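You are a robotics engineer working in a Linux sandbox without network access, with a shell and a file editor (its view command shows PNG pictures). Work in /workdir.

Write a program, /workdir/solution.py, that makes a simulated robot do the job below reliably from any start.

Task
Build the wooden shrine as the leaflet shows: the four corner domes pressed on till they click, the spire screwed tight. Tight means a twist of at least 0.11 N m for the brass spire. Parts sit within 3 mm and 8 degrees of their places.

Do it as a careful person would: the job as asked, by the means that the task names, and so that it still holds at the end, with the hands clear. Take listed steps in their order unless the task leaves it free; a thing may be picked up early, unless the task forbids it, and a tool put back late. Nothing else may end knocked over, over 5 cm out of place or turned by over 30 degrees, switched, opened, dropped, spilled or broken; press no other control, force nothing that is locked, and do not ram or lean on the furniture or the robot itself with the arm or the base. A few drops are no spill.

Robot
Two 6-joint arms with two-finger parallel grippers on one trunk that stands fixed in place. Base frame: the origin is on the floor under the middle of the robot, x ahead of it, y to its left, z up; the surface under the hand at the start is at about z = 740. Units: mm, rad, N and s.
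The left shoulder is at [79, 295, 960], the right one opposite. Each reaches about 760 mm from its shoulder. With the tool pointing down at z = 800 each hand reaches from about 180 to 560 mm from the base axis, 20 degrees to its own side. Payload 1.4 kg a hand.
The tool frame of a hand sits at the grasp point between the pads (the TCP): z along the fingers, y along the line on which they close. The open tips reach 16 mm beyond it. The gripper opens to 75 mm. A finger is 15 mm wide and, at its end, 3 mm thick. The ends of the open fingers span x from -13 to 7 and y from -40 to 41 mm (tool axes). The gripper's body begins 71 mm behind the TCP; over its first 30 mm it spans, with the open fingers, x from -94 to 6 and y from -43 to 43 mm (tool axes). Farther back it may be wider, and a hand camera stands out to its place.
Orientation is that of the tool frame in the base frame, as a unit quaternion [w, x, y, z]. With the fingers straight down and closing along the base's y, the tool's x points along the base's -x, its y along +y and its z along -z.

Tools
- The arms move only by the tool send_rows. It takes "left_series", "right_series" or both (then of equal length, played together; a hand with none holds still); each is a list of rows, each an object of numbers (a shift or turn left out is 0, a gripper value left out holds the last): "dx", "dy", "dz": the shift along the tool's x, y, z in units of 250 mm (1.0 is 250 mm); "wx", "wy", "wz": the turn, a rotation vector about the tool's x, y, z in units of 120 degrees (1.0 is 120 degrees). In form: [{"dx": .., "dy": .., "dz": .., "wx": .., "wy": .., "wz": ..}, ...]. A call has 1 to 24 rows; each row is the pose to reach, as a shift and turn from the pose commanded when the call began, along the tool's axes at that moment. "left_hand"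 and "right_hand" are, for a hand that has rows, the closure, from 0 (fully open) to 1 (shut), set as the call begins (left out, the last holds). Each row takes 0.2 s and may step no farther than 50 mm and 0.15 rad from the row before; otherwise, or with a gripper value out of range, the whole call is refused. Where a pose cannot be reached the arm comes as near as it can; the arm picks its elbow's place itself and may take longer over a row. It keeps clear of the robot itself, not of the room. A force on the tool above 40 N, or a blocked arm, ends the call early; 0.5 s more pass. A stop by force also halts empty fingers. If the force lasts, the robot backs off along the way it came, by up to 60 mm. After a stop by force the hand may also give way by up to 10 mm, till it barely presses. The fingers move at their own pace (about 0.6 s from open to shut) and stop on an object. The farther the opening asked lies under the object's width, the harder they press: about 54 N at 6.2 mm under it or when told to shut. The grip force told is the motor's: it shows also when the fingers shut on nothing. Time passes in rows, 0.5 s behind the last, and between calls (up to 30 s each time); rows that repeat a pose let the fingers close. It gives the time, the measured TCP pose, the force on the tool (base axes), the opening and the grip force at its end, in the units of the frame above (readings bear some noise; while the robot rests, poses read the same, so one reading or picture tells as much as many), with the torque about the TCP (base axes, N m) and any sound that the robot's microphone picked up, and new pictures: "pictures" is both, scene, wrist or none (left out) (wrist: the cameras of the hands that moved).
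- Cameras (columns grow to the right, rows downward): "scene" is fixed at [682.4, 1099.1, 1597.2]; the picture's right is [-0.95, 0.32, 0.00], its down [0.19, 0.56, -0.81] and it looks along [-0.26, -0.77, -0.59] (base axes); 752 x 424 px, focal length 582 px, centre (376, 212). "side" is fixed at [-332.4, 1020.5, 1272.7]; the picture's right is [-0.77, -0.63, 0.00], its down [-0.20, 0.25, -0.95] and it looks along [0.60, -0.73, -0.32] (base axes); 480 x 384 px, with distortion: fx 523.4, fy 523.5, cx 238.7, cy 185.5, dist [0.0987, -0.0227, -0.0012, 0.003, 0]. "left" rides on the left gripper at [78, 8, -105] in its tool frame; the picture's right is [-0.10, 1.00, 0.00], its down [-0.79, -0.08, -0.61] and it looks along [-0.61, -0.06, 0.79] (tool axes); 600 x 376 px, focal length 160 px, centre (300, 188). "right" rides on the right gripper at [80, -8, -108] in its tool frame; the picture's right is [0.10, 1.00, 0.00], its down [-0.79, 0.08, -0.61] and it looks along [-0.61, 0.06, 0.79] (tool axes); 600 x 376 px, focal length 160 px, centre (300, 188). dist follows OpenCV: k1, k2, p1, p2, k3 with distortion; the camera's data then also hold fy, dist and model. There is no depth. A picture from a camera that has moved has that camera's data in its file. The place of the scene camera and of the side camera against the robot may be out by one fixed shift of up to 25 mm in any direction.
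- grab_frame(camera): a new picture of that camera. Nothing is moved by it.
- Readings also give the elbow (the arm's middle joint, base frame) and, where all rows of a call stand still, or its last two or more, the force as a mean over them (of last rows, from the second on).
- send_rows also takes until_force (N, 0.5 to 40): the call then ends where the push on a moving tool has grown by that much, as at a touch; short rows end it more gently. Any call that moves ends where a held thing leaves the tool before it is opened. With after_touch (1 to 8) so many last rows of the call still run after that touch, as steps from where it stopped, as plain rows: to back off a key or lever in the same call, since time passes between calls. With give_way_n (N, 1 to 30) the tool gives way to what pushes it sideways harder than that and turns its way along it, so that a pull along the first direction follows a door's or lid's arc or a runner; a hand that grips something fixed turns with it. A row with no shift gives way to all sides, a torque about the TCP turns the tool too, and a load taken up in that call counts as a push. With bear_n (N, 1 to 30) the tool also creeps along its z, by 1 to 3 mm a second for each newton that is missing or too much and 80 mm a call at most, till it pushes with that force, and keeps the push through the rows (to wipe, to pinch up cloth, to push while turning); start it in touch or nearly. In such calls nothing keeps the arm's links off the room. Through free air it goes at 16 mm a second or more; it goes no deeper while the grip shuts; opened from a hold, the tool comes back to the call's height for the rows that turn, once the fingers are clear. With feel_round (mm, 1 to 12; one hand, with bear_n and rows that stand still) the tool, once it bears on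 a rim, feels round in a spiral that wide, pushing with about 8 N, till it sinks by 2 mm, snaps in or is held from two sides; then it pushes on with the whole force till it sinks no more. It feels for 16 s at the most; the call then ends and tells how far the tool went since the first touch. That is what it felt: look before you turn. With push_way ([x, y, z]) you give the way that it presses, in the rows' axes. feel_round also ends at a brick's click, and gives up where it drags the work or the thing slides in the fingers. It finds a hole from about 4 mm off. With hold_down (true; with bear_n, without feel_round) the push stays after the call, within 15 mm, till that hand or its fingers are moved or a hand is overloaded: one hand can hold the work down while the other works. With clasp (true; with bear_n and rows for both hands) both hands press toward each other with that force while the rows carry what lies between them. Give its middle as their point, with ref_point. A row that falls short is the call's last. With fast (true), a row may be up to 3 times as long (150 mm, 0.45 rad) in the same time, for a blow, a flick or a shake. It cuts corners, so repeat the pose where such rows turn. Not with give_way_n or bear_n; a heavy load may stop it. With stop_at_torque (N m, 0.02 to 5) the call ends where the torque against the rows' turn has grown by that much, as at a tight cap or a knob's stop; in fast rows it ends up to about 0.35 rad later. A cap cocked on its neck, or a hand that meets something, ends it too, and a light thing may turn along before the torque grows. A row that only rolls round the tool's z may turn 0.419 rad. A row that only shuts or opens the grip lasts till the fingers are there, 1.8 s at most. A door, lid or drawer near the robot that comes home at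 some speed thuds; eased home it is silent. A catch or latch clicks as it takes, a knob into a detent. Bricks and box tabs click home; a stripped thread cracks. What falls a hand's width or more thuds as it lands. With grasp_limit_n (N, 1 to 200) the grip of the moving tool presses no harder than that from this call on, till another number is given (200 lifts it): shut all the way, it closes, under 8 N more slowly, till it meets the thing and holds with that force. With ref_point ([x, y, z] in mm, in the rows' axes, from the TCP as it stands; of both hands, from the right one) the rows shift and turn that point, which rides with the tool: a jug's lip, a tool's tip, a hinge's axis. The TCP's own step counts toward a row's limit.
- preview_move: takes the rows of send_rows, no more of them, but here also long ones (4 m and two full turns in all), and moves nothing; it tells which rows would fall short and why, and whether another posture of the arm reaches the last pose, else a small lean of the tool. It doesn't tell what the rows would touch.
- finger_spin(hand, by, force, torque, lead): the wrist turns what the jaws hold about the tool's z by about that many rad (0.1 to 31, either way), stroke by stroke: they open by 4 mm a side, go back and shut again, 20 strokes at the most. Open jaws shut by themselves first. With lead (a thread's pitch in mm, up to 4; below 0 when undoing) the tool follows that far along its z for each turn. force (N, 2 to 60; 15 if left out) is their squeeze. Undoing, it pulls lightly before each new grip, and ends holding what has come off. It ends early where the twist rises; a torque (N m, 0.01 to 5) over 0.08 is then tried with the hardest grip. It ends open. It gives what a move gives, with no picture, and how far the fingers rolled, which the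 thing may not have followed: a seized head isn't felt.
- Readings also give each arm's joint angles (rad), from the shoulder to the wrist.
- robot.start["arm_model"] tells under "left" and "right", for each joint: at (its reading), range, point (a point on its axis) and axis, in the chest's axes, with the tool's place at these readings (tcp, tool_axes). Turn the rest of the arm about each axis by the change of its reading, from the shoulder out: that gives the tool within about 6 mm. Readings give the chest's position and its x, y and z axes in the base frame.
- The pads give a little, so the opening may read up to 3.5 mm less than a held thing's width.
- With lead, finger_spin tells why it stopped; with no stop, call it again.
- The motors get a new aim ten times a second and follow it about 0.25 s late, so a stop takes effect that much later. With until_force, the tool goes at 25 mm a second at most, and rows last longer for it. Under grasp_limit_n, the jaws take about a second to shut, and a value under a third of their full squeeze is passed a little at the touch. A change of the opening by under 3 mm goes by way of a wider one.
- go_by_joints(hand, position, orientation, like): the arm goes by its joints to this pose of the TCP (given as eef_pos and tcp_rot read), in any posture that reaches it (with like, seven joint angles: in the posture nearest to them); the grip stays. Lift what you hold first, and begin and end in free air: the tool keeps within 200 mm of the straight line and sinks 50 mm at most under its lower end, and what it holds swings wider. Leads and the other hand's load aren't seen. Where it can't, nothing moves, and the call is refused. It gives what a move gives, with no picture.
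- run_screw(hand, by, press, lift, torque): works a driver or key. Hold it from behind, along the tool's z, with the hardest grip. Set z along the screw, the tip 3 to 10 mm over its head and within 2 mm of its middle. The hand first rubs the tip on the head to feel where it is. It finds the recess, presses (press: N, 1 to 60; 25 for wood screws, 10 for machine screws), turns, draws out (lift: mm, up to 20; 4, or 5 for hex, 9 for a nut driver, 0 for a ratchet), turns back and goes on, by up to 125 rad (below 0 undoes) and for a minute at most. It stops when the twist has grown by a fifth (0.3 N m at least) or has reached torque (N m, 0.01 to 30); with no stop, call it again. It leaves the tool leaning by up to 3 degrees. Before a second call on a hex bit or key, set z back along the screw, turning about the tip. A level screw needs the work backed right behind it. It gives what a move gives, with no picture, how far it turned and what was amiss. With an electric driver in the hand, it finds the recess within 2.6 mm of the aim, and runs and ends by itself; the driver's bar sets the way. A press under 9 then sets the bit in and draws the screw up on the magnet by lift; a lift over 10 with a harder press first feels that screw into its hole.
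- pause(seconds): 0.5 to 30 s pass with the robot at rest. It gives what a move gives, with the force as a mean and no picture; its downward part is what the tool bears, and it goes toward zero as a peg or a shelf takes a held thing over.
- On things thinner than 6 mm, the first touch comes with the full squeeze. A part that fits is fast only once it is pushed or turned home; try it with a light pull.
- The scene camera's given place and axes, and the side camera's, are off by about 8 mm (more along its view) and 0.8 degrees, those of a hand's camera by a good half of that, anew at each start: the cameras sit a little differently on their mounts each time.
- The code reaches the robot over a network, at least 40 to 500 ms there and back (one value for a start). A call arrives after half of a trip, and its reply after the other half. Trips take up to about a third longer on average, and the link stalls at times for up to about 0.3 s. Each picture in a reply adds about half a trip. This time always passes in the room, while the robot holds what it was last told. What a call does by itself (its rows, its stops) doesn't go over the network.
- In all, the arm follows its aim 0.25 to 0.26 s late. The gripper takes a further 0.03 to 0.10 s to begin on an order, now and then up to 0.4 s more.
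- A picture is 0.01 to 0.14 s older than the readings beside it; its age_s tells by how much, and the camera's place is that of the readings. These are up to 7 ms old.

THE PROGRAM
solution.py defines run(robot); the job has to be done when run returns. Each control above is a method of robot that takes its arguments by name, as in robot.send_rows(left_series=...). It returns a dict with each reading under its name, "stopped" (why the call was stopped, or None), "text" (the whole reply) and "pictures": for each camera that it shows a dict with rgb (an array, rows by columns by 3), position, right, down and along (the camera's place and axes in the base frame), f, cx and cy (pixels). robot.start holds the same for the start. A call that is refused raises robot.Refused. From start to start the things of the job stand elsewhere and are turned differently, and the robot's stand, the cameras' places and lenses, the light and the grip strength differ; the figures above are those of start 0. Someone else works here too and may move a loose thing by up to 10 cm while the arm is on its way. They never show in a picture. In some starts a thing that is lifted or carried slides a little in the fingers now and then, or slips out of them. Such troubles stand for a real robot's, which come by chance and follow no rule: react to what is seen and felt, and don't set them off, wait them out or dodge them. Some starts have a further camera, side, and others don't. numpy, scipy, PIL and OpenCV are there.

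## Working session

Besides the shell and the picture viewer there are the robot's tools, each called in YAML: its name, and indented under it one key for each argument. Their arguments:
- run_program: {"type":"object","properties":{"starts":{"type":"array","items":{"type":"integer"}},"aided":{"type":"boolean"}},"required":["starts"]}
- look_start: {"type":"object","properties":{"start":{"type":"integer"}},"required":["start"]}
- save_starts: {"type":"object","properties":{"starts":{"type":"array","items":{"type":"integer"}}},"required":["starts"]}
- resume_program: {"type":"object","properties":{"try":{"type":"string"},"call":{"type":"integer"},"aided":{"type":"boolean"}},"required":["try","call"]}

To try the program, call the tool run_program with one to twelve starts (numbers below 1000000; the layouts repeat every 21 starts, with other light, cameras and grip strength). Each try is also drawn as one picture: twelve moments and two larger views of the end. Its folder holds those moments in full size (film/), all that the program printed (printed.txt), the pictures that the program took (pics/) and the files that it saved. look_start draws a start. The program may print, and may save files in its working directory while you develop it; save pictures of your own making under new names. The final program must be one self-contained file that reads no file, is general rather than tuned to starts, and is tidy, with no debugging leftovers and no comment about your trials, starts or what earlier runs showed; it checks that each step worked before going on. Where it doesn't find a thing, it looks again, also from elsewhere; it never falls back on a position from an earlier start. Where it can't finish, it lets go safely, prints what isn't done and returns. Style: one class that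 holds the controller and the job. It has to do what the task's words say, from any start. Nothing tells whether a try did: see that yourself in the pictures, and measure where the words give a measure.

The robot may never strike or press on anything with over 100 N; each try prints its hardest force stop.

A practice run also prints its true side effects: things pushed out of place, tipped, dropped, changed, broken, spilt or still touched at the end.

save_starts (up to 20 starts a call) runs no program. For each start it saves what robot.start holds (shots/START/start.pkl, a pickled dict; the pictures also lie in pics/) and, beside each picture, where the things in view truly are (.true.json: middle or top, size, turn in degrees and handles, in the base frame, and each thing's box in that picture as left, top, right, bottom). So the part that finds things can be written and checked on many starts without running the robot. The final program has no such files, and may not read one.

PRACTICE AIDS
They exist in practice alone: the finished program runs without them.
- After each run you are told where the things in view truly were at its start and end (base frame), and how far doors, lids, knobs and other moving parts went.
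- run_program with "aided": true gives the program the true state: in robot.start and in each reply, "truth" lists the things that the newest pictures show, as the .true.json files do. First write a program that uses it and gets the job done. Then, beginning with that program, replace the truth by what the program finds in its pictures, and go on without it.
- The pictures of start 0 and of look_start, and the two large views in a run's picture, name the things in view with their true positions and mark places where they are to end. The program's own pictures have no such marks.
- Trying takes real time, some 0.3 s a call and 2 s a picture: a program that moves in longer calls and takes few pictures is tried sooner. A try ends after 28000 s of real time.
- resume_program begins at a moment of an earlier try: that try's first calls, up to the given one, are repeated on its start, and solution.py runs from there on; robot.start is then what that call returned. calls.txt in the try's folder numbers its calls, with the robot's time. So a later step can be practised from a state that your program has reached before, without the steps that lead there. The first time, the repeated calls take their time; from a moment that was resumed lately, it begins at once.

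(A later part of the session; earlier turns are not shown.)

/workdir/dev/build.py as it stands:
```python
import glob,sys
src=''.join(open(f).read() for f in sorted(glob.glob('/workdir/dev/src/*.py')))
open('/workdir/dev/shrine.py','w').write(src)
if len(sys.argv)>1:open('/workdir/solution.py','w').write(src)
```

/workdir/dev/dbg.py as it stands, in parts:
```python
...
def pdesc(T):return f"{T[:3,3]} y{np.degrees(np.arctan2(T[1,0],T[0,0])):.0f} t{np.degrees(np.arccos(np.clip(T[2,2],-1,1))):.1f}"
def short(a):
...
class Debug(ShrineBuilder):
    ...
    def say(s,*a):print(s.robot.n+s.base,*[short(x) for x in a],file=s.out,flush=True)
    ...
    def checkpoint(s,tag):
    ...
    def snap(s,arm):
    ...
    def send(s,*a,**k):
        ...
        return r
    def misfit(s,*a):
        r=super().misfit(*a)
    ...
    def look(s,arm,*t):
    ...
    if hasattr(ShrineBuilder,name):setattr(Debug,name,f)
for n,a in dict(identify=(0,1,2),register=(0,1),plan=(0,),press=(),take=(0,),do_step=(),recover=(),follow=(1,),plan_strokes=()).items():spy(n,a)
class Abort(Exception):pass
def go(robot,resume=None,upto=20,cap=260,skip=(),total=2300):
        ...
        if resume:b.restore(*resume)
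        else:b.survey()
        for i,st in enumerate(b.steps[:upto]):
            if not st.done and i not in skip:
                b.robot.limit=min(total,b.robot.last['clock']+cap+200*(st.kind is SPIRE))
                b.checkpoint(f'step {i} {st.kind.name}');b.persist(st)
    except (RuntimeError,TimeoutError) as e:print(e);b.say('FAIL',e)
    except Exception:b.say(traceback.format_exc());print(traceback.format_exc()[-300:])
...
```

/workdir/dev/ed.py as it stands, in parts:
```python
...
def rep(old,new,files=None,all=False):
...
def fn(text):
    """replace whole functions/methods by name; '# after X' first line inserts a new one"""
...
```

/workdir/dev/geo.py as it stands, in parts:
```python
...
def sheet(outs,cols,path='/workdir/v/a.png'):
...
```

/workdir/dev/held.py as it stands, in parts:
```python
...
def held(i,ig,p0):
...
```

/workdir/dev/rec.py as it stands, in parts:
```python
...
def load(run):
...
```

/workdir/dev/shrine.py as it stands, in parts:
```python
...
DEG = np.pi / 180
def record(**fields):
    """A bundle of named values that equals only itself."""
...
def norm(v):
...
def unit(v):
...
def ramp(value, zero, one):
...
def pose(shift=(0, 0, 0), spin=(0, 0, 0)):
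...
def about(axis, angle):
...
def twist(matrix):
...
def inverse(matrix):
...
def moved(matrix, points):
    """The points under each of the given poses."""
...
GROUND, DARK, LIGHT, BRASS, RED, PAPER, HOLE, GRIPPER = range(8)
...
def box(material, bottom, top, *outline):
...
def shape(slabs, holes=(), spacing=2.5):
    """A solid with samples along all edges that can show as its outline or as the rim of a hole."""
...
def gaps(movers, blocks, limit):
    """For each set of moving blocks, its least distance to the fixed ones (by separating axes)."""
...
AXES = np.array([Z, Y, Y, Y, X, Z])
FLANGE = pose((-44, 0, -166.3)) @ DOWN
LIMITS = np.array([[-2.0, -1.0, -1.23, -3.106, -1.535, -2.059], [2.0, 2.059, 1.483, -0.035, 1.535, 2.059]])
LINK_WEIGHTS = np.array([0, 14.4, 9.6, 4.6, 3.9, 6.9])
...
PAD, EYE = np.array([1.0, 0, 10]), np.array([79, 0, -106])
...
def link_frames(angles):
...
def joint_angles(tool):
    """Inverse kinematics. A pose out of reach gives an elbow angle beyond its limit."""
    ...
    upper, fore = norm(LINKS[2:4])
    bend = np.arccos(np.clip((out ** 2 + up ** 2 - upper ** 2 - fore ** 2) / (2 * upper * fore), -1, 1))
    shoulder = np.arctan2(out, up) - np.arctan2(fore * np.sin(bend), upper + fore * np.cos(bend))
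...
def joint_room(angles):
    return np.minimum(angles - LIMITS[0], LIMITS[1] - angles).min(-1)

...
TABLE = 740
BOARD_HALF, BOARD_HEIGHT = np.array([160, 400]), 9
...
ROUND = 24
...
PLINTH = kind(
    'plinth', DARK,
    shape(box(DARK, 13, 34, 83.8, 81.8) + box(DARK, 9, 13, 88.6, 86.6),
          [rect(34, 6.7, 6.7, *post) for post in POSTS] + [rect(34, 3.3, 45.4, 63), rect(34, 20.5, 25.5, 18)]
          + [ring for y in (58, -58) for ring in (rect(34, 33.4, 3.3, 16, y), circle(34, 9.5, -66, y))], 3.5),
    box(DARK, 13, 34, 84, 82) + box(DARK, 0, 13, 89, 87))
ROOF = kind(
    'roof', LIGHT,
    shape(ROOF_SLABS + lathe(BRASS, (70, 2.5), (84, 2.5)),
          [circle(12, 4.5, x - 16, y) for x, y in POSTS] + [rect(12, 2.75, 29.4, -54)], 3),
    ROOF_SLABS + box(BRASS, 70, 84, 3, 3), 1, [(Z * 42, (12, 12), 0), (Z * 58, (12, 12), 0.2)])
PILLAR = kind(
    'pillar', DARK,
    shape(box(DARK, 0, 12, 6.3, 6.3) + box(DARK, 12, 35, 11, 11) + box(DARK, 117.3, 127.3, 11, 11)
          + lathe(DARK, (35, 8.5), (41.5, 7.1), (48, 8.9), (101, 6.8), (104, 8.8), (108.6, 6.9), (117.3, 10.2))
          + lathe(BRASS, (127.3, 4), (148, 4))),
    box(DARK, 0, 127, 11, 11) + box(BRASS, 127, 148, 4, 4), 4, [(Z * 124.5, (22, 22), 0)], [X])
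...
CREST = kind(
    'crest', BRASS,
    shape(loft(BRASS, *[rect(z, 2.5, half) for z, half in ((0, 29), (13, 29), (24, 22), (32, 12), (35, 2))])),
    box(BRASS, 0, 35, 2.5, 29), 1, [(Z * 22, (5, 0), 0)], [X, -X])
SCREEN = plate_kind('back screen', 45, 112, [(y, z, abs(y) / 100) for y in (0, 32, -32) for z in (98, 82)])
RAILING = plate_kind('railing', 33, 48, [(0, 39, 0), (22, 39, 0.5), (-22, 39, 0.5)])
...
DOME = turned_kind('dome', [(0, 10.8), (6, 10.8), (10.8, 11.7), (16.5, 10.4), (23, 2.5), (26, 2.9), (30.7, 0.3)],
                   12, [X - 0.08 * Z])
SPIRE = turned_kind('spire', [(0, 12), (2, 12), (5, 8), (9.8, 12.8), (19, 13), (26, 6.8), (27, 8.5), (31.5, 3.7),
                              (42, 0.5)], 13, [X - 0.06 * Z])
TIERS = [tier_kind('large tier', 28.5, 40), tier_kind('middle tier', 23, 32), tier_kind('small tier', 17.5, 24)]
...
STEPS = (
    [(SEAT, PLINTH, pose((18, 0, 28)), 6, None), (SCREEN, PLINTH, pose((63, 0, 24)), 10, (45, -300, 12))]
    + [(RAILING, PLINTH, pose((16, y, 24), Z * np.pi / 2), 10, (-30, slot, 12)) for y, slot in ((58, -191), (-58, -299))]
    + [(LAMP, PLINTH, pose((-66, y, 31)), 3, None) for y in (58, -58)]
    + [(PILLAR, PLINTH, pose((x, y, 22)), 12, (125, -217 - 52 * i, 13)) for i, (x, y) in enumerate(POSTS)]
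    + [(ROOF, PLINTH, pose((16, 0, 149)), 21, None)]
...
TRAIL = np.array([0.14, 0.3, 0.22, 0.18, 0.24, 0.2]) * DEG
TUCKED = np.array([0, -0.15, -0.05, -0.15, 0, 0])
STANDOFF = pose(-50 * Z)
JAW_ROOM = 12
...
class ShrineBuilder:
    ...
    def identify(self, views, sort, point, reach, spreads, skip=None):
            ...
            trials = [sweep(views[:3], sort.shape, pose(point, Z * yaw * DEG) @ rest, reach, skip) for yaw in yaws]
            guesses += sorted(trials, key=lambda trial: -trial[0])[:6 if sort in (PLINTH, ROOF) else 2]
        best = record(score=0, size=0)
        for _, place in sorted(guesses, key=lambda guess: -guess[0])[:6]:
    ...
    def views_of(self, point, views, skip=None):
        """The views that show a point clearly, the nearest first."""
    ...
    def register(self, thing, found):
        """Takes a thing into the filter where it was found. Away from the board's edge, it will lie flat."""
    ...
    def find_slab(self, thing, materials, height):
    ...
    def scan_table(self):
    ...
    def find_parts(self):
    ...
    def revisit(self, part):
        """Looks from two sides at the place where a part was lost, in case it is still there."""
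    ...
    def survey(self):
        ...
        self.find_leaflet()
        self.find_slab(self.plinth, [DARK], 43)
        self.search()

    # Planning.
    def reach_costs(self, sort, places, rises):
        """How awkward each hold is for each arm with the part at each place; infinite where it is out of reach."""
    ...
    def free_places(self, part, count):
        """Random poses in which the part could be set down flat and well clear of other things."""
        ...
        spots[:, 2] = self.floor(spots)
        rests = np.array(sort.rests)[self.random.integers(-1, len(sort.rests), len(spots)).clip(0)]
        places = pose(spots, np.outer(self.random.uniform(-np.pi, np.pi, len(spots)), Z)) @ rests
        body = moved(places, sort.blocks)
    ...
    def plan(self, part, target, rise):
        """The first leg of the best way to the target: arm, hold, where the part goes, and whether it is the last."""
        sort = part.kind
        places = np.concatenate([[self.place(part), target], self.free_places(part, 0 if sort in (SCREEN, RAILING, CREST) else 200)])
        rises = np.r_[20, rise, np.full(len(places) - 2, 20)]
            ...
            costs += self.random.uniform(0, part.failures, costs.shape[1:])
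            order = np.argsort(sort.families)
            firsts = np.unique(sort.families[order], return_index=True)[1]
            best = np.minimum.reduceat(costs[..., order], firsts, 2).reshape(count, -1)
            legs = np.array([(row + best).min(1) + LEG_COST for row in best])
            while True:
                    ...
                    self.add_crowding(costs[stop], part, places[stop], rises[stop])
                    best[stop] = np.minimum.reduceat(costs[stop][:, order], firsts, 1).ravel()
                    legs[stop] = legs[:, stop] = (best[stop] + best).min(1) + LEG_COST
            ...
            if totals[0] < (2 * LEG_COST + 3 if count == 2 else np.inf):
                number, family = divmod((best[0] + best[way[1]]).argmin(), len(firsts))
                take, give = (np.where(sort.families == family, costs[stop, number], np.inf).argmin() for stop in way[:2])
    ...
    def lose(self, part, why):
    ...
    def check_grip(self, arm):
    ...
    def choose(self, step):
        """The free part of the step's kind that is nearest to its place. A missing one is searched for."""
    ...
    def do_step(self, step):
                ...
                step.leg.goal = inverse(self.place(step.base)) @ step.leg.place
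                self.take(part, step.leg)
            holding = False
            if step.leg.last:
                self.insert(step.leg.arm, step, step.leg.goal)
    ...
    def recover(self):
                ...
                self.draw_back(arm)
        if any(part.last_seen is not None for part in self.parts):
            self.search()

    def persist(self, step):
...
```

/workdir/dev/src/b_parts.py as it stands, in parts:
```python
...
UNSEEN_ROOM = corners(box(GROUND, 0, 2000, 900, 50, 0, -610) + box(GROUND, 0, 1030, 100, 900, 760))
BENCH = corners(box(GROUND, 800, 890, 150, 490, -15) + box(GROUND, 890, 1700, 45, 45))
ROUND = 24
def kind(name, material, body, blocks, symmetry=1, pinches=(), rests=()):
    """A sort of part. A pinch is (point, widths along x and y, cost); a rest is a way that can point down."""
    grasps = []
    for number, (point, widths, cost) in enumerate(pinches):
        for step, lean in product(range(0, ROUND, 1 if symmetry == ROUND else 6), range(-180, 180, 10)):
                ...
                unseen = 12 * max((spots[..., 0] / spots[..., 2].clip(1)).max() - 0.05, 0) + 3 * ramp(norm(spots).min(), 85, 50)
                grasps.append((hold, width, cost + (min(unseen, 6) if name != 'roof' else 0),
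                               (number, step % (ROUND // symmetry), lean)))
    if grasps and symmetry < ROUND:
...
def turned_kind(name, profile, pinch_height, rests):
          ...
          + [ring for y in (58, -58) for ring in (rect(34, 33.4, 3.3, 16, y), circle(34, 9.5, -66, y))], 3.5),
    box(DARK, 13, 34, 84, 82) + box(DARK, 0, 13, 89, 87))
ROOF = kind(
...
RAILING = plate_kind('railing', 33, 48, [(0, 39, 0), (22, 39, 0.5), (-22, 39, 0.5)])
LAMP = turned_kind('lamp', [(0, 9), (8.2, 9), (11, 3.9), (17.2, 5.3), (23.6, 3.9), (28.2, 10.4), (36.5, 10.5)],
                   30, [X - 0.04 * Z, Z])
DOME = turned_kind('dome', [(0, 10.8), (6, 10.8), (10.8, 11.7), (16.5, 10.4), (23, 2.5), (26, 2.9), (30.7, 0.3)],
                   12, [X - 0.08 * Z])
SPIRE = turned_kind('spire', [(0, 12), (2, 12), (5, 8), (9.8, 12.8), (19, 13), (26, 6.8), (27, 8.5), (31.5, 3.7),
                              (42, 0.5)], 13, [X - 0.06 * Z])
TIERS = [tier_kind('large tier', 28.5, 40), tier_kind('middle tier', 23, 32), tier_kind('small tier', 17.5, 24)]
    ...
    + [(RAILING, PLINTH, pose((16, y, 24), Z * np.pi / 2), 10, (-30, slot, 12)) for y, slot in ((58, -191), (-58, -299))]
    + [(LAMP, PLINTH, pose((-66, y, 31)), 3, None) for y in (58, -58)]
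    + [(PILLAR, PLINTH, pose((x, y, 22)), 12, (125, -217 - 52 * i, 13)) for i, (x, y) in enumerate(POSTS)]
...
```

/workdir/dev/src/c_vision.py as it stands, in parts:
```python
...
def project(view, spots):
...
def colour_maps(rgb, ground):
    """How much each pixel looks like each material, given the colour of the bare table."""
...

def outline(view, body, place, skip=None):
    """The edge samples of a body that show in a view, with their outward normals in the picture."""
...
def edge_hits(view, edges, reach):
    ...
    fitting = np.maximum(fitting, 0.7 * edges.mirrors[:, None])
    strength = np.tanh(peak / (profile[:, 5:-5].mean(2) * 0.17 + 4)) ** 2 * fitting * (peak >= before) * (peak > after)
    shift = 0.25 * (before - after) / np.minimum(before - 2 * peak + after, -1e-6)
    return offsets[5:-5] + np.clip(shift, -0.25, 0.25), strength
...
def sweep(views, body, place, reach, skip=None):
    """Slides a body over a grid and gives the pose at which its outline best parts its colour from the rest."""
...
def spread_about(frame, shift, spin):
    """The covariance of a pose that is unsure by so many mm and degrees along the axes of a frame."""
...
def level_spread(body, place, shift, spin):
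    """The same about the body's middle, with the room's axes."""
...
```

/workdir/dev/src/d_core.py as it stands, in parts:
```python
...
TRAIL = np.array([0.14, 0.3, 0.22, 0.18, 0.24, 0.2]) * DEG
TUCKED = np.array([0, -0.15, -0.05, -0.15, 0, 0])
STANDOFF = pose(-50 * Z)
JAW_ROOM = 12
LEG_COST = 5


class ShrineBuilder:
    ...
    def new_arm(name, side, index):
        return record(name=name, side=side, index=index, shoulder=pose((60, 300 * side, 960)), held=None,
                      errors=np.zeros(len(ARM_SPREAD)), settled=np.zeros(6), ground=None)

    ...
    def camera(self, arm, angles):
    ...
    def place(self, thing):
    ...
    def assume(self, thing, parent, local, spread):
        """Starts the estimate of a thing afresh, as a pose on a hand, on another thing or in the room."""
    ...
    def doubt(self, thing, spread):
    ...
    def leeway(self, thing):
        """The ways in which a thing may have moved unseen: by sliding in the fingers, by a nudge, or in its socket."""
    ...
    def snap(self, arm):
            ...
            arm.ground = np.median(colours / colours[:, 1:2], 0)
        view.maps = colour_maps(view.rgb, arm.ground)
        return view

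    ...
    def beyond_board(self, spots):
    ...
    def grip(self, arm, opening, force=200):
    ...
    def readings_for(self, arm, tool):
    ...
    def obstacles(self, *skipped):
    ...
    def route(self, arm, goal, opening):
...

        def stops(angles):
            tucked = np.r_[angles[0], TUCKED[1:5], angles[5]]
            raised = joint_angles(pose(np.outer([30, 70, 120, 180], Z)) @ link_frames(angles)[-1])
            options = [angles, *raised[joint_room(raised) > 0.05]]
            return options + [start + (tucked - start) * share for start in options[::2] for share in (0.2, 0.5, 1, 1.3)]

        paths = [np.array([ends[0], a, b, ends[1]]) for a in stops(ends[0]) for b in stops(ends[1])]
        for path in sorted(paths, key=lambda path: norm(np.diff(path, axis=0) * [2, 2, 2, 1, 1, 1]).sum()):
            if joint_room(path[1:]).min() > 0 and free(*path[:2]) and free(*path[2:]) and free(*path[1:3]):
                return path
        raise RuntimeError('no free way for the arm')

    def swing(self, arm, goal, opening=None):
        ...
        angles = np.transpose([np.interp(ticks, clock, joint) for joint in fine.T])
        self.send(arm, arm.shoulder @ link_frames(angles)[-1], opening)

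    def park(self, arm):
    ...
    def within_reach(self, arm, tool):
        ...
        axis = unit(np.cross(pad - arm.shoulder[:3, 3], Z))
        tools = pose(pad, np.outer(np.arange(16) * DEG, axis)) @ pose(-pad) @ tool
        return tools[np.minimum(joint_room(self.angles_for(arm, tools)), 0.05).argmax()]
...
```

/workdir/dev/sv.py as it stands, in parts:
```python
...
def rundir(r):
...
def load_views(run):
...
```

View /workdir/v/a.png

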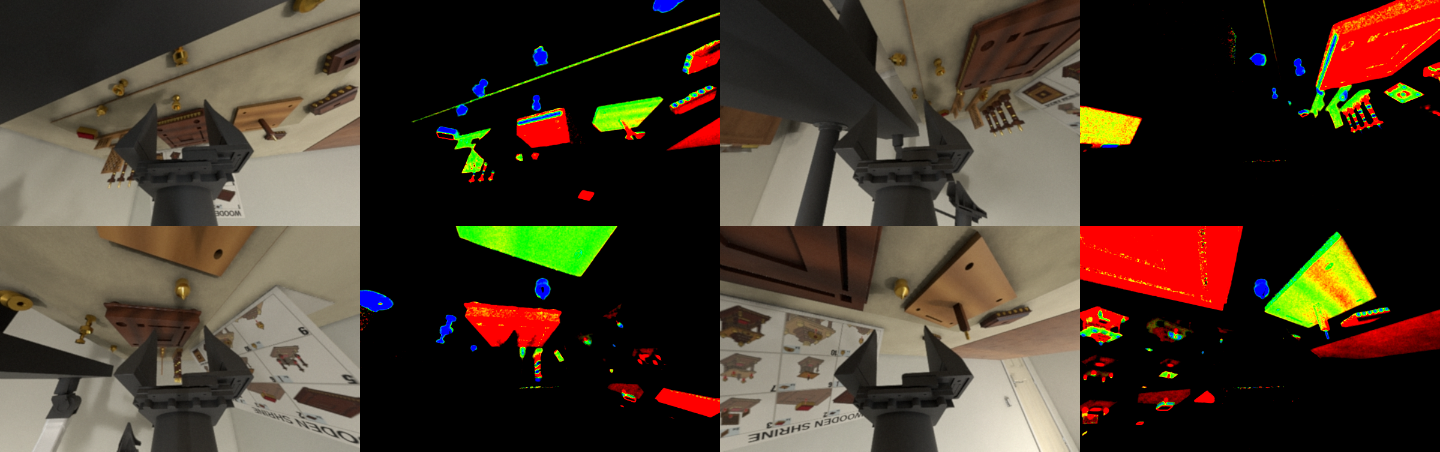

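```bash
cd /workdir/dev; cat > tmp.py <<'E'
from sv import *
b=rebuild('7',147,117)
vs=b.views_of(np.array([197,56,760.]),b.views)[:3]
R=[]
for yaw in range(0,360,15):
    s,pl=sweep(vs,SPIRE.shape,pose((201,55,740),Z*yaw*DEG)@SPIRE.rests[1],12)
    f=max((fit(vs,SPIRE.shape,pl,level_spread(SPIRE.shape,pl,*sp)) for sp in [((4, 4, 1), (0.5, 0.5, 8)), ((4, 4, 5), (9, 9, 8))]),key=lambda f:f.score)
    R.append((f.score,yaw,s,f))
for r in sorted(R)[::-1][:4]+sorted(R,key=lambda r:-r[2])[:4]:print(r[1],round(r[2],2),short(r[3]),r[3].place[:3,2]*100)
f=max(R)[3];out=[]
for v in vs:
    g=fit([v],SPIRE.shape,f.place,level_spread(SPIRE.shape,f.place,5,3));print(v.camera[:3,3],short(g))
    for pl in(f.place,g.place):
        v.bodies={0:(SPIRE.shape,pl)};u,w=project(v,moved(inverse(v.camera)@pl,SPIRE.shape.middle));out.append(draw(v,3.4,(u-35,w-35,u+35,w+35)))
geo.sheet(out,6)
E
python3 tmp.py
```

```text
165 0.39 <0.53 425 [208.9  55.  760.2] y-12 t116.7> [-88.7  10.9 -45. ]
180 0.4 <0.53 433 [208.6  54.8 760.2] y-6 t117.3> [-88.3  10.2 -45.9]
150 0.37 <0.47 391 [210.2  54.1 759.1] y-30 t113.2> [-90.9  13.8 -39.4]
120 0.31 <0.36 413 [206.2  46.1 748.5] y111 t74.3> [-67.8  68.3  27.1]
15 0.41 <0.35 405 [186.   53.7 748.8] y20 t68.2> [90.2 22.  37.1]
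0 0.41 <0.30 375 [183.9  54.4 750.4] y-9 t79.1> [97.3 13.3 19. ]
180 0.4 <0.53 433 [208.6  54.8 760.2] y-6 t117.3> [-88.3  10.2 -45.9]
45 0.39 <0.30 386 [185.4  48.6 749.7] y44 t74.7> [80.4 53.2 26.5]
[137.7  72.7 943.1] <0.37 136 [210.8  54.4 755.4] y-9 t117.2>
[243.9 204.3 946.2] <0.57 129 [209.2  54.  758.8] y-13 t115.6>
[ 236.1  -75.  1008.3] <0.86 157 [208.   55.3 759.9] y-11 t118.5>
```

View /workdir/v/a.png

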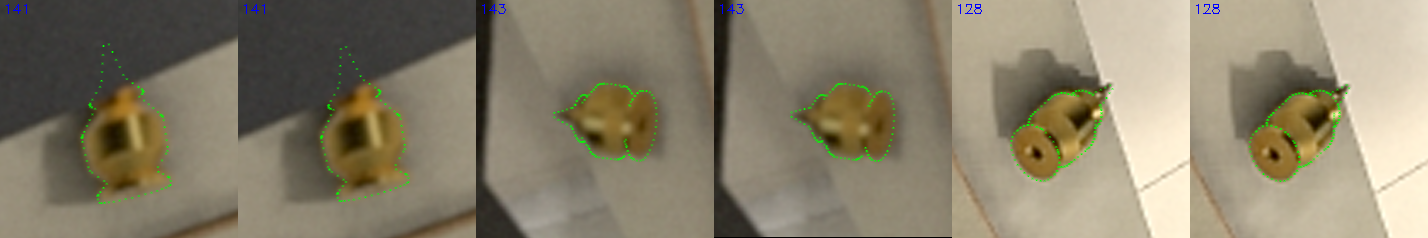

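```bash
cd /workdir/dev; cat > tmp.py <<'E'
from sv import *
def sharp(rgb):
    grey=rgb.astype('f4').mean(2)
    fine,coarse=(np.hypot(*np.gradient(cv2.GaussianBlur(grey,(0,0),s))) for s in(.3,2))
    top=coarse>np.percentile(coarse,98)
    return np.median(cv2.dilate(fine,np.ones((3,3)))[top]/cv2.dilate(coarse,np.ones((3,3)))[top])
for r in '0 8 1 3 4 7 10 15'.split():
    V=load_views(rundir(r))
    print(r,*[np.percentile([sharp(mk(d).rgb) for d in V.values() if d['arm']==a],[10,50,90]) for a in('left','right')])
E
python3 tmp.py
```

```text
0 [2.7 2.8 2.8] [3.1 3.1 3.3]
8 [3.4 3.5 3.6] [3.1 3.3 3.5]
1 [3.2 3.4 3.6] [2.8 2.9 2.9]
3 [3.8 4.  4.1] [3.7 4.  4.4]
4 [2.6 2.8 2.8] [2.9 3.  3.1]
7 [2.1 2.2 2.2] [3.3 3.4 3.5]
10 [2.8 2.8 2.9] [2.5 2.6 2.7]
15 [3.  3.1 3.3] [2.4 2.4 2.5]
```

```bash
cd /workdir/dev; cat > tmp.py <<'E'
from tr import *
for i,n,a,r,A,R in trace('0'):
    if 155<=i<=192:
        S=inverse(pose((60,-300,960)));qa,q=joint_angles(S@A),joint_angles(S@R)
        print(i,R[:3,3],A[:3,3]-R[:3,3],(qa*100).round(),round(q[2],2),round(norm(link_frames(qa)[-1][:3,3]-(S@A)[:3,3]),1),[l for l in r['text'].splitlines() if ':' not in l[:28]])
print(load(rundir('0'))[0][1]['arm_model']['right'].keys())
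E
python3 tmp.py
```

```text
155 [542.9   8.6 913.5] [-1.8 -1.2 -1.5] [  45.  113. -113.  -37.   64.  104.] -1.17 0.0 ["right joints allow a turn about the tool's z of: [0.0, -0.873]"]
157 [548.4   8.7 903.9] [2.3 0.1 8.5] [  44.  111. -108.  -44.   65.  105.] -1.12 0.0 ["right joints allow a turn about the tool's z of: [0.0, -0.873]"]
158 [549.5   9.3 905.4] [ 0.7 -0.1  6.9] [  44.  111. -108.  -44.   65.  104.] -1.11 0.0 ["right joints allow a turn about the tool's z of: [0.0, -0.873]"]
159 [549.5   9.2 905.4] [ 0.7 -0.   6.9] [  44.  111. -108.  -44.   65.  104.] -1.11 0.0 ["right joints allow a turn about the tool's z of: [0.0, -0.873]"]
161 [544.6   3.1 898. ] [0.3 0.8 5.4] [ 44. 107. -98. -48.  65. 104.] -1.02 0.0 ["right joints allow a turn about the tool's z of: [0.175, -0.873]"]
162 [544.4   4.2 899.5] [0.4 1.3 7.4] [ 44. 106. -97. -49.  65. 104.] -1.01 0.0 ["right joints allow a turn about the tool's z of: [0.175, -0.873]"]
163 [545.6   4.2 904.4] [-0.7  1.7  4.4] [ 44. 105. -97. -50.  65. 104.] -0.98 0.0 ["right joints allow a turn about the tool's z of: [0.175, -0.873]"]
165 [543.1   4.7 898. ] [0.3 1.2 4.7] [ 44. 104. -92. -53.  65. 104.] -0.92 0.0 ["right joints allow a turn about the tool's z of: [0.349, -0.873]"]
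166 [542.7   4.4 894.5] [0.5 1.2 2.3] [ 44. 104. -89. -55.  65. 104.] -0.88 0.0 ["right joints allow a turn about the tool's z of: [0.349, -0.873]"]
167 [542.1   4.5 893.6] [ 1.1  1.  -2.8] [ 44. 104. -88. -56.  65. 104.] -0.86 0.0 ["right joints allow a turn about the tool's z of: [0.349, -0.873]"]
168 [542.6   3.9 893.3] [ 0.9  1.4 -7.7] [ 44. 105. -87. -57.  65. 104.] -0.87 0.0 ["right joints allow a turn about the tool's z of: [0.349, -0.873]"]
169 [554.1   8.9 894.7] [-4.4 -0.9 -8.3] [  44.  128. -133.  -28.   66.  106.] -1.24 5.0 ["right joints allow a turn about the tool's z of: [0.0, -0.873]"]
170 [542.    1.2 889.5] [-3.5  1.1 -5.5] [ 44.  96. -68. -70.  66. 106.] -0.65 0.0 ["right joints allow a turn about the tool's z of: [3.142, -0.873]"]
171 [561.1  10.5 910.7] [-10.8  -2.1 -24.1] [  44.  128. -133.  -29.   65.  105.] -1.28 4.7 ["right joints allow a turn about the tool's z of: [0.0, -0.873]"]
172 [542.5   4.7 893. ] [-5.6 -2.  -9.5] [ 44.  93. -62. -75.  65. 102.] -0.6 0.0 ["right joints allow a turn about the tool's z of: [3.142, -1.047]"]
173 [551.6   6.4 893.6] [-1.6  2.6 -6.8] [  44.  128. -133.  -31.   64.  102.] -1.08 1.8 ["right joints allow a turn about the tool's z of: [0.0, -1.047]"]
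174 [541.4   3.1 893.7] [-6.  -1.3 -9.5] [ 44.  92. -60. -76.  65. 103.] -0.59 0.0 ["right joints allow a turn about the tool's z of: [3.142, -1.047]"]
175 [560.2  10.2 908.6] [ -8.3  -1.  -21.9] [  44.  128. -133.  -29.   65.  105.] -1.25 6.4 ["right joints allow a turn about the tool's z of: [0.0, 0.0]"]
176 [539.   -0.5 891.7] [-2.4  1.7 -8.1] [ 44.  94. -65. -71.  66. 106.] -0.58 0.0 ["right joints allow a turn about the tool's z of: [3.142, -0.873]"]
177 [545.    2.5 893.4] [-1.5  2.8 -7.8] [ 44. 105. -87. -57.  65. 104.] -0.74 0.0 ["right joints allow a turn about the tool's z of: [0.698, -1.047]"]
179 [540.8  -1.4 897.8] [3.2 3.4 8.1] [ 43.  97. -79. -62.  66. 102.] -0.7 0.0 ["right joints allow a turn about the tool's z of: [0.873, -1.047]"]
181 [545.5   1.2 908.8] [-0.2  5.6 -1. ] [ 44. 106. -97. -49.  65. 104.] -0.85 0.0 ["right joints allow a turn about the tool's z of: [0.349, -1.047]"]
182 [540.5  -1.9 894.4] [1.8 5.8 4.3] [ 44. 105. -93. -51.  65. 104.] -0.8 0.0 ["right joints allow a turn about the tool's z of: [0.524, -0.873]"]
183 [540.4  -1.7 894.3] [1.9 5.6 4.4] [ 44. 105. -93. -51.  65. 104.] -0.81 0.0 ["right joints allow a turn about the tool's z of: [0.524, -0.873]"]
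185 [539.4  -1.2 895.2] [2.1 6.1 2.8] [ 44. 106. -93. -51.  65. 104.] -0.81 0.0 ["right joints allow a turn about the tool's z of: [0.524, -0.873]"]
186 [539.5  -1.1 895.3] [2.  6.  2.7] [ 44. 106. -93. -51.  65. 104.] -0.81 0.0 ["right joints allow a turn about the tool's z of: [0.524, -0.873]"]
187 [539.5  -1.1 895.3] [2.  6.  2.7] [ 44. 106. -93. -51.  65. 104.] -0.81 0.0 ["right joints allow a turn about the tool's z of: [0.524, -0.873]"]
189 [539.2  -0.5 895.4] [2.  5.8 2.4] [ 44. 106. -94. -50.  65. 105.] -0.81 0.0 ["right joints allow a turn about the tool's z of: [0.524, -0.873]"]
190 [539.2  -0.5 895.2] [2.  5.8 2.6] [ 44. 106. -94. -50.  65. 105.] -0.81 0.0 ["right joints allow a turn about the tool's z of: [0.524, -0.873]"]
191 [539.2  -0.5 895.2] [2.  5.8 2.6] [ 44. 106. -94. -50.  65. 105.] -0.81 0.0 ["right joints allow a turn about the tool's z of: [0.524, -0.873]"]
dict_keys(['at', 'range', 'point', 'axis', 'slides', 'tcp', 'tool_axes'])
```

```bash
cd /workdir/dev; cat > tmp.py <<'E'
from tr import *
D=[]
for run in '0 8 1 3 4 7 10 15'.split():
  for i,n,a,r,A,R in trace(run):
    S=inverse(pose((60,300 if n=='left' else -300,960)));qa,q=joint_angles(S@A),joint_angles(S@R)
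    if len(a[n+'_series'])>8:D.append(np.r_[qa,(qa-q)/DEG,norm(A[:3,3]-R[:3,3])])
D=np.array(D)
for j,edges in((2,[-1.4,-1.1,-.95,-.85,-.75,-.65,-.5,-.3,0,.5,1,1.5]),(3,[-.5,-.3,-.2,-.12,0]),(4,[-1.6,-1.4,-1.2,-1,1,1.2,1.4,1.6])):
  for lo,hi in zip(edges,edges[1:]):
    m=(D[:,j]>lo)&(D[:,j]<=hi)
    if m.any():print(j,lo,hi,m.sum(),np.median(D[m,6:12],0),np.percentile(D[m,6+j],[5,95]),np.percentile(D[m,12],[50,95]))
E
python3 tmp.py
```

```text
2 -1.4 -1.1 5 [ 0.1  0.1 -0.5  0.4 -0.  -0.2] [-1.2  2.5] [3.4 7.3]
2 -1.1 -0.95 9 [ 0.2  0.6 -0.9  0.3 -0.2 -0.1] [-1.9  0.7] [3.  4.7]
2 -0.95 -0.85 10 [-0.1  0.4 -0.2  0.1  0.1 -0. ] [-1.6  1.1] [2.7 5. ]
2 -0.85 -0.75 13 [-0.1  0.3 -0.3 -0.1  0.1  0.2] [-1.4  0.4] [2.9 5.6]
2 -0.75 -0.65 11 [ 0.1  0.3 -0.1 -0.  -0.2 -0.2] [-1.1  0.5] [3.1 4.8]
2 -0.65 -0.5 27 [ 0.1  0.2 -0.2 -0.  -0.   0. ] [-1.7  0.9] [3.  5.2]
2 -0.5 -0.3 35 [ 0.   0.1  0.1 -0.2 -0.1 -0. ] [-0.8  0.6] [2.5 3.9]
2 -0.3 0 117 [ 0.  -0.1 -0.1  0.1  0.   0.1] [-0.6  0.6] [2.4 4.1]
2 0 0.5 112 [ 0.1  0.   0.1 -0.1 -0.  -0. ] [-0.5  0.6] [2.3 4.3]
2 0.5 1 73 [ 0.   0.1  0.1 -0.  -0.1 -0.1] [-0.3  0.5] [1.7 3.1]
2 1 1.5 6 [ 0.  -0.1  0.3 -0.3  0.1  0.2] [-0.1  0.6] [1.8 4.2]
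3 -0.5 -0.3 55 [ 0.1 -0.   0.1 -0.1 -0.   0.1] [-0.8  0.6] [2.2 3.8]
3 -0.3 -0.2 27 [ 0.   0.1  0.  -0.  -0.  -0.1] [-0.5  0.5] [2.5 4.9]
3 -0.2 -0.12 82 [ 0.  -0.1 -0.1  0.2  0.1  0. ] [-0.3  0.5] [2.1 3.9]
4 -1.2 -1 1 [ 0.3  1.5 -1.9  1.4 -0.4 -0.7] [-0.4 -0.4] [4.9 4.9]
4 -1 1 417 [ 0.   0.1  0.  -0.  -0.   0. ] [-0.5  0.4] [2.4 4.5]
```

```bash
cd /workdir/dev; cat > /tmp/e.py <<'E'
from ed import *
# geometry
rep("[-2.0, -1.0, -1.23,","[-2.0, -1.0, -1.17,")
rep("(2 * upper * fore), -1, 1))","(2 * upper * fore), -1, 0.989))")
rep("""    return np.minimum(angles - LIMITS[0], LIMITS[1] - angles).min(-1)""","""    return np.minimum((angles - LIMITS[0]) * [1, 1, 0.6, 1, 1, 1], LIMITS[1] - angles).min(-1)""")
# parts
rep("box(GROUND, 800, 890, 150, 490, -15)","box(GROUND, 800, 890, 150, 490)")
rep("""                grasps.append((hold, width, cost + (min(unseen, 6) if name != 'roof' else 0),
                               (number, step % (ROUND // symmetry), lean)))""","""                least = step % (ROUND // symmetry)
                family = (*moved(about(Z, (least - step) * 15 * DEG), point).round().astype(int), least, lean)
                grasps.append((hold, width, cost + min(unseen, 6) * (body.radius < 100), family))""")
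rep("    for number, (point, widths, cost) in enumerate(pinches):","    for point, widths, cost in pinches:")
rep("""    box(DARK, 13, 34, 84, 82) + box(DARK, 0, 13, 89, 87))""","""    box(DARK, 0, 13, 89, 87) + box(DARK, 13, 26, 84, 82) + box(DARK, 26, 34, 40, 82, -44) + box(DARK, 26, 34, 22, 82, 62)
    + box(DARK, 26, 34, 22, 28, 18, 53.7) + box(DARK, 26, 34, 22, 28, 18, -53.7),
    1, [((18, y, 35.5), (0, 56), 0) for y in (53.7, -53.7)] + [((61.5, 0, 35.5), (45, 0), 0)])""")
rep("pose((-66, y, 31)), 3, None)","pose((-66, y, 27)), 7, None)")
rep("13, [X - 0.06 * Z])","13, [X - 0.06 * Z, X + 0.52 * Z])")
rep("12, [X - 0.08 * Z])","12, [X - 0.08 * Z, X + 0.23 * Z])")
# vision
rep("def outline(view,",'''def sharpness(rgb):
    """By how much the picture's strongest edges are steeper than they are after a set blur."""
    grey = rgb.mean(2, dtype=np.float32)
    fine, coarse = (cv2.dilate(np.hypot(*np.gradient(cv2.GaussianBlur(grey, (0, 0), blur))), None) for blur in (0.3, 2))
    return np.median((fine / (coarse + 1e-3))[coarse >= np.percentile(coarse[::3, ::3], 98)])


def outline(view,''')
rep("""    strength = np.tanh(peak / (profile[:, 5:-5].mean(2) * 0.17 + 4)) ** 2 * fitting * (peak >= before) * (peak > after)
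""","""    plain = (profile[:, 5:-5].mean(2) * 0.05 + 1.2) * view.sharpness
    strength = np.tanh(peak / plain) ** 2 * fitting * (peak >= before) * (peak > after)
""")
rep("        view.maps = colour_maps(view.rgb, arm.ground)\n","        view.maps, view.sharpness = colour_maps(view.rgb, arm.ground), sharpness(view.rgb)\n")
rep("""            guesses += sorted(trials, key=lambda trial: -trial[0])[:6 if sort in (PLINTH, ROOF) else 2]
""","""            if sort.symmetry == ROUND:
                trials = [trial for i, trial in enumerate(trials) if trials[i - 1][0] <= trial[0] >= (trials * 2)[i + 1][0]]
            guesses += sorted(trials, key=lambda trial: -trial[0])[:6 if sort in (PLINTH, ROOF) else 2]
""")
# core
rep("TUCKED = np","STIFFNESS = np.array([80, 80, 80, 11, 11, 11]) * 1000.0\nTUCKED = np")
rep("settled=np.zeros(6), ground=None)","settled=np.zeros(6), trim=np.zeros(6), ground=None)")
rep("""        self.send(arm, arm.shoulder @ link_frames(angles)[-1], opening)
""","""        arm.trim = np.zeros(6)
        self.send(arm, arm.shoulder @ link_frames(angles)[-1], opening)
""")
rep("""        def stops(angles):
            tucked = np.r_[angles[0], TUCKED[1:5], angles[5]]
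            raised = joint_angles(pose(np.outer([30, 70, 120, 180], Z)) @ link_frames(angles)[-1])
            options = [angles, *raised[joint_room(raised) > 0.05]]
            return options + [start + (tucked - start) * share for start in options[::2] for share in (0.2, 0.5, 1, 1.3)]

        paths = [np.array([ends[0], a, b, ends[1]]) for a in stops(ends[0]) for b in stops(ends[1])]
        for path in sorted(paths, key=lambda path: norm(np.diff(path, axis=0) * [2, 2, 2, 1, 1, 1]).sum()):
            if joint_room(path[1:]).min() > 0 and free(*path[:2]) and free(*path[2:]) and free(*path[1:3]):
                return path
""","""        def stops(angles, extra):
            tucked = np.r_[angles[0], TUCKED[1:5], angles[5]]
            raised = joint_angles(pose(np.outer([30, 70, 120, 180], Z)) @ link_frames(angles)[-1])
            options = [angles, *raised[joint_room(raised) > 0.05]]
            options += [start + (tucked - start) * share for start in options[::2] for share in (0.2, 0.5, 1, 1.3)]
            options += [angles - lift * np.eye(6)[1] for lift in (0.15, 0.35)]
            return options + list(angles + self.random.normal([0, -0.2, 0, 0, 0, 0], 0.15, (extra, 6)))

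        for extra in (0, 40):
            paths = [np.array([ends[0], a, b, ends[1]]) for a, b in product(*[stops(end, extra) for end in ends])]
            for path in sorted(paths, key=lambda path: norm(np.diff(path, axis=0) * [2, 2, 2, 1, 1, 1]).sum()):
                if joint_room(path[1:]).min() > -0.01 and free(*path[:2]) and free(*path[2:]) and free(*path[1:3]):
                    return path
""")
rep("""        tools = pose(pad, np.outer(np.arange(16) * DEG, axis)) @ pose(-pad) @ tool""","""        tools = pose(pad, np.outer(np.arange(20) * DEG, axis)) @ pose(-pad) @ tool""")
rep("""        rests = np.array(sort.rests)[self.random.integers(-1, len(sort.rests), len(spots)).clip(0)]
""","""        rests = np.array(sort.rests)[self.random.integers(-2, len(sort.rests), len(spots)).clip(int(sort is PILLAR))]
""")
rep("self.free_places(part, 0 if sort in (SCREEN, RAILING, CREST) else 200)])","self.free_places(part, 0 if sort in (*PLATES, PLINTH) else 200)])")
rep("LAMP = turned_kind(","PLATES = SCREEN, RAILING, CREST\nLAMP = turned_kind(")
fn('''
# delete glide
@@
# delete droop
@@
# delete press
@@
# after readings_for
    def guide(self, arm, tools, point, force):
        """Leads the tool through true poses while a point on it bears down with a force.

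        Each joint's aim runs ahead by its friction, and by what the joint gives under the force.
        """
        angles = joint_angles(inverse(arm.shoulder) @ self.readings_for(arm, tools[-1]) @ inverse(tools[-1]) @ tools)
        frames = link_frames(angles[-1])
        push = Z * (force - ROOF_WEIGHT * (arm.held is self.roof))
        torques = [frame[:3, :3] @ axis @ np.cross(push, moved(frames[-1], point) - frame[:3, 3])
                   for frame, axis in zip(frames, AXES)]
        leads = [np.zeros(6)]
        for stride in np.diff(angles, axis=0, prepend=[arm.angles]):
            leads.append(np.clip(leads[-1] + 1.5 * stride, -TRAIL, TRAIL))
        self.send(arm, arm.shoulder @ link_frames(angles + leads[1:] + arm.trim + torques / STIFFNESS)[-1])
        return angles[-1] - arm.angles

    def glide(self, arm, tool, point=PAD, force=0, pace=12):
        """Goes straight to a pose by so many mm a row, and gives by how much the joints fall short."""
        start = self.tool(arm)
        way = twist(inverse(start) @ tool)
        count = int(max(norm(way[:3]) / pace, norm(way[3:]) / 0.08)) + 1
        shares = np.arange(1, count + 1)[:, None] / count
        return self.guide(arm, start @ pose(way[:3] * shares, way[3:] * shares), point, force)
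@@
    def steer(self, arm, tool, point=PAD, within=1.5, tries=3):
        """Goes to a pose through free air, and trims the joints' aims till a point on the tool is where it should be."""
        for _ in range(tries):
            miss = twist(pose(-point) @ inverse(self.tool(arm)) @ tool @ pose(point))
            if norm(tool[:3, :3] @ miss[:3] * [1, 1, 0.6]) < within and norm(miss[3:]) < 0.7 * within * DEG:
                break
            arm.trim = arm.trim + 0.6 * self.glide(arm, tool, point)
@@
    def confirm(self, arm, part, needed=0.36):
        if (self.look(arm, part)[0] or 0) < needed * (0.5 if part.kind in PLATES else 1):
            self.lose(part, 'is not where it was')
@@
    def take(self, part, leg):
        arm = leg.arm
        self.travel(arm, self.place(part) @ leg.hold @ STANDOFF, leg.width + JAW_ROOM)
        self.confirm(arm, part)
        self.steer(arm, self.place(part) @ leg.hold @ pose(-(14 if part is self.plinth else 7) * Z), within=3, tries=2)
        self.confirm(arm, part, 0.2)
        self.steer(arm, self.place(part) @ leg.hold, tries=4)
        self.grip(arm, 0)
        offset = twist(pose(-PAD) @ inverse(self.tool(arm)) @ self.place(part) @ leg.hold @ pose(PAD)) * [1, 0, 1, 0, 1, 0]
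        self.assume(part, arm, pose(PAD + offset[:3], offset[3:]) @ pose(-PAD) @ inverse(leg.hold), 0)
        rock = 2 if part.kind.symmetry == ROUND else 0.5
        self.doubt(part, spread_about(inverse(part.local) @ pose(PAD), (1, 0.4, 1), (rock, 1 + rock / 2, rock)))
        arm.held, arm.width = part, leg.width
        self.check_grip(arm)

    def lift(self, arm, height):
        self.steer(arm, self.within_reach(arm, pose(height * Z) @ self.tool(arm)), within=4, tries=2)
        self.check_grip(arm)
        self.look(arm, arm.held)
@@
    def stir(self, arm, step, tool):
        """Lowers the held part. Where it stalls it is circled, leaning into its socket. Tells if it has sunk home."""
        point, up = arm.held.local[:3, 3], self.place(step.base)[:3, 2]
        lean = 0 if step.kind is ROOF else -2.5 if step.kind in (*TIERS, DOME, SPIRE) else 2.5
        sight = unit(moved(tool, point) - moved(tool, EYE)) * [1, 1, 0]
        centre, phase, half = np.zeros(3), self.random.uniform(0, 2 * np.pi), 0

        def miss():
            return moved(self.tool(arm), point) - moved(tool, point)

        self.glide(arm, pose(up * (step.depth - 4)) @ tool, point, 0.3, 3)
        while half < 7:
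            height = miss() @ up
            inside = height < step.depth - 3
            if inside:
                self.glide(arm, pose(up * max(height - 14, -1)) @ tool, point, 1, 4)
                if miss() @ up < 3:
                    return True
                if miss() @ up < height - 3:
                    continue
            angles = (half + np.arange(1, 8)[:, None] / 7) * np.pi
            ways = (X * np.cos(angles + phase) + Y * np.sin(angles + phase)) * ramp(angles, 0, 1.2)
            shifts = (ways + 0.5 * np.outer(ways @ sight, sight)) * (1.5 if inside else 2 + angles / 6)
            spins = np.cross(Z, ways) * (1 if inside else lean) + Z * np.sin(2.3 * angles)
            foot = moved(tool, point)
            offsets = pose(foot + centre + shifts + up * min(miss() @ up - 1, step.depth), spins * DEG) @ pose(-foot)
            self.guide(arm, offsets @ tool, point, 4 if step.kind is DOME else 2 + inside * half / 2)
            centre -= 0.4 * (miss() - 0.6 * shifts[-1]) * [1, 1, 0]
            half += 1
        return miss() @ up < max(3, step.depth - 12)
@@
    def let_go(self, arm, base):
        """Eases off, opens the fingers and draws back."""
        part = arm.held
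        self.glide(arm, self.tool(arm), force=0.5 + ROOF_WEIGHT * (part is self.roof))
        place = self.place(part)
        self.assume(part, base, inverse(self.place(base)) @ place, level_spread(part.kind.shape, place, 2, 3))
        arm.held = None
        self.grip(arm, arm.width + JAW_ROOM)
        self.draw_back(arm)
@@
    def draw_back(self, arm):
        self.glide(arm, self.within_reach(arm, pose(4 * Z) @ self.tool(arm) @ STANDOFF), pace=9)
@@
    def set_down(self, arm, place):
        part = arm.held
        self.travel(arm, pose(22 * Z) @ place @ inverse(part.local))
        self.look(arm, part)
        self.check_grip(arm)
        tool, point = place @ inverse(part.local), moved(part.local, part.kind.shape.middle)
        self.steer(arm, pose(7 * Z) @ tool, point, 2)
        self.glide(arm, pose(-2 * Z) @ tool, point, 1, 3)
        self.let_go(arm, None)
        self.confirm(arm, part)
@@
    def insert(self, arm, step, goal):
        """Lines the held part up over its place by sight, works it in and lets go."""
        part = arm.held

        def tool(height):
            return self.place(step.base) @ pose(Z * height) @ goal @ inverse(part.local)

        self.travel(arm, tool(step.rise + 10))
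        for _ in range(3):
            for number, height in enumerate((step.rise - 4, step.depth + 5, step.depth + 5, None)):
                self.look(arm, part, step.base)
                self.check_grip(arm)
                miss = self.place(part)[:3, 3] - (tool(step.depth + 5) @ part.local)[:3, 3]
                if number and norm(miss * [1, 1, 0.25]) < 1.5 + number:
                    break
                if height is None:
                    raise RuntimeError(f'the {part.kind.name} cannot be lined up')
                self.steer(arm, tool(height), part.local[:3, 3], 2, 2)
            self.sounds.clear()
            if self.stir(arm, step, tool(0)):
                break
            self.doubt(part, self.leeway(part) * 0.15 ** 2)
            self.lift(arm, step.rise + 3 - self.misfit(part, step).above)
        else:
            raise RuntimeError(f'the {part.kind.name} does not go in')
        for force in (5, 9, 14) if part.kind is DOME else ():
            if not self.sounds:
                self.glide(arm, tool(-1), part.local[:3, 3], force)
        self.look(arm, part, step.base)
        self.let_go(arm, step.base)
        self.assume(part, step.base, self.misfit(part, step).goal, spread_about(np.eye(4), 0.7, 1))
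        self.confirm(arm, part)
@@
    def search(self, wanted):
        """Looks for missing parts, first where they were last seen and then all over the table."""
        try:
            lost = [part for part in wanted if part.last_seen is not None]
            for everywhere in [False] * bool(lost) + [True] * 2:
                if all(part.local is not None for part in wanted):
                    break
                self.unknown_height, self.views = 100, []
                if everywhere:
                    self.scan_table()
                for part in [] if everywhere else lost:
                    self.revisit(part)
                self.find_parts()
        finally:
            self.unknown_height = 0
            for part in wanted:
                part.last_seen = None
@@
# after is_home
    def strain(self):
        """How awkward it is to bring the tall parts from their racks to the back of the plinth."""
        total = 0
        for part, step in zip(self.parts, self.steps):
            if step.kind in (SCREEN, PILLAR) and part.local is not None:
                places = np.array([self.place(part), self.place(self.plinth) @ step.goal])
                costs = self.reach_costs(part.kind, places, [20, step.rise + 25])
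                total += min(by_family(part.kind, costs).sum(0).min(), 8)
        return total

    def draw_near(self):
        """Slides the plinth a little way if its back is hard to reach."""
        start, blocks = self.plinth.local, self.obstacles(self.plinth)
        blocks = blocks[blocks[..., 2].max(1) > TABLE + BOARD_HEIGHT + 4]
        options = [(self.strain() - 3, start)]
        for angle, way, yaw in product(np.arange(90, 271, 22.5) * DEG, (25, 42), (0, -12, 12)):
            place = pose(way * (X * np.cos(angle) + Y * np.sin(angle))) @ start @ about(Z, yaw * DEG)
            body = moved(place, PLINTH.blocks)
            if gaps(body[None], blocks, 20)[0] > 12 and self.beyond_board(body).max() < 0:
                self.plinth.local = place
                options.append((self.strain() + abs(yaw) / 20, place))
        self.plinth.local = start
        place = min(options, key=lambda option: option[0])[1]
        leg = place is not start and self.plan(self.plinth, place, 0)
        if leg:
            self.take(self.plinth, leg)
            self.steer(leg.arm, place @ inverse(start) @ self.tool(leg.arm), within=4)
            leg.arm.trim = np.zeros(6)
            self.let_go(leg.arm, None)
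            self.register(self.plinth, record(place=self.plinth.local, views=[self.snap(leg.arm)]))
@@
# after kind
def by_family(sort, costs):
    """The least cost in each family of holds, which are the same but for the part's symmetry."""
    order = np.argsort(sort.families)
    return np.minimum.reduceat(costs[..., order], np.unique(sort.families[order], return_index=True)[1], -1)
''')
rep("""            order = np.argsort(sort.families)
            firsts = np.unique(sort.families[order], return_index=True)[1]
            best = np.minimum.reduceat(costs[..., order], firsts, 2).reshape(count, -1)
""","""            best = by_family(sort, costs).reshape(count, -1)
""")
rep("np.minimum.reduceat(costs[stop][:, order], firsts, 1).ravel()","by_family(sort, costs[stop]).ravel()")
rep(".argmin(), len(firsts))",".argmin(), best.shape[1] // 2)")
rep("JAW_ROOM = 12\n","JAW_ROOM = 12\nROOF_WEIGHT = 1.5\n")
rep("""                self.take(part, step.leg)
""","""                self.take(part, step.leg)
                self.lift(step.leg.arm, 24)
""")
rep("""        self.find_slab(self.plinth, [DARK], 43)
        self.search()""","""        self.find_slab(self.plinth, [DARK], 43)
        self.search(self.parts)""")
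rep("""            self.search()
        free =""","""            self.search(free[:1])
        free =""")
rep("""        if any(part.last_seen is not None for part in self.parts):
            self.search()""","""        self.search([part for part in self.parts if part.last_seen is not None])""")
# dev
rep("press=(),take=(0,)","stir=(),take=(0,)",['dbg.py'])
rep("""    def misfit(s,*a):""","""    def stir(s,arm,step,tool):
        s.ref=tool
        try:r=super().stir(arm,step,tool)
        finally:del s.ref
        s.say('stir',step.kind.name,r,*s.path);s.path.clear();return r
    path=[]
    def guide(s,arm,tools,point,force):
        r=super().guide(arm,tools,point,force)
        if hasattr(s,'ref'):s.path.append('~'*(len(tools)==7)+'%.1f,%.1f,%.1f'%tuple(moved(s.tool(arm),point)-moved(s.ref,point)))
        return r
    def misfit(s,*a):""",['dbg.py'])
rep("stir=(),take","take",['dbg.py'])
rep("""        else:b.survey()
""","""        else:b.survey()
        if not any(s.done for s in b.steps):b.robot.limit+=60;b.checkpoint('surveyed');b.draw_near()
""",['dbg.py'])
rep(""";b.persist(st)
""","""
                try:b.persist(st)
                except RuntimeError as e:
                    if any(a.held for a in b.arms) or st.kind in(PILLAR,ROOF,*TIERS):raise
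                    b.say('SKIP',e)
""",['dbg.py'])
rep("class Abort(Exception):pass","shrine.print=lambda *a:None",['dbg.py'])
E
python3 - < /tmp/e.py; python3 build.py; cat > fe.py <<'E'
"""fe.py RUNS: offline feasibility of all steps from the survey's checkpoint"""
from sv import *
class Stop(Exception):pass
for r in sys.argv[1:]:
    b=rebuild(r,None,9999);b.out=io.StringIO();o=[];t=time.time()
    if any(s.done for s in b.steps):continue
    for st,S in zip(b.steps,STEPS):st.goal=S[2]
    def take(p,leg):o.append(f'DRAG{(leg.place-p.local)[:2,3]}{twist(inverse(p.local)@leg.place)[5]/DEG:.0f}:{leg.cost:.0f}');p.local=leg.place;raise Stop
    b.take=take;s0=b.strain()
    try:b.draw_near()
    except Stop:pass
    o.append(f'strain {s0:.0f}>{b.strain():.0f}')
    b.search=lambda *a:None
    for st in b.steps:
        try:p=st.part=b.choose(st)
        except RuntimeError:o.append(st.kind.name[:2]+':MISSING');continue
        leg=b.plan(p,b.place(st.base)@st.goal,st.rise)
        if not leg or leg.cost>9.5:o.append(st.kind.name[:3]+(f':{leg.cost:.0f}{"+"*(not leg.last)}' if leg else ':X')+(f'({pdesc(b.place(p))})' if not leg or leg.cost>19 else ''))
        b.assume(p,st.base,st.goal,np.eye(6));st.done=True
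    print(r,f'{time.time()-t:.0f}s',*o)
E
python3 fe.py 0 8 1 3 4 7
```

```text
0 11s DRAG[-29.7 -29.7]12:6 strain 11>6 lar:15+
8 8s strain 4>4 dom:11 lar:20+([560.4 220.5 749.3] y113 t0.5)
1 7s strain 4>4 lam:X([ 650.2 -470.3  739.9] y1 t0.1) lar:14+
3 22s strain 6>6 lar:X([404.1   7.9 749.4] y6 t0.1) mid:13+ spi:13+
4 8s strain 8>8 lam:X([ 619.4 -278.6  741. ] y1 t0.3) dom:10 lar:14+
7 7s strain 4>4 dom:X([193.7 240.9 739.9] y-0 t0.0) sp:MISSING
```

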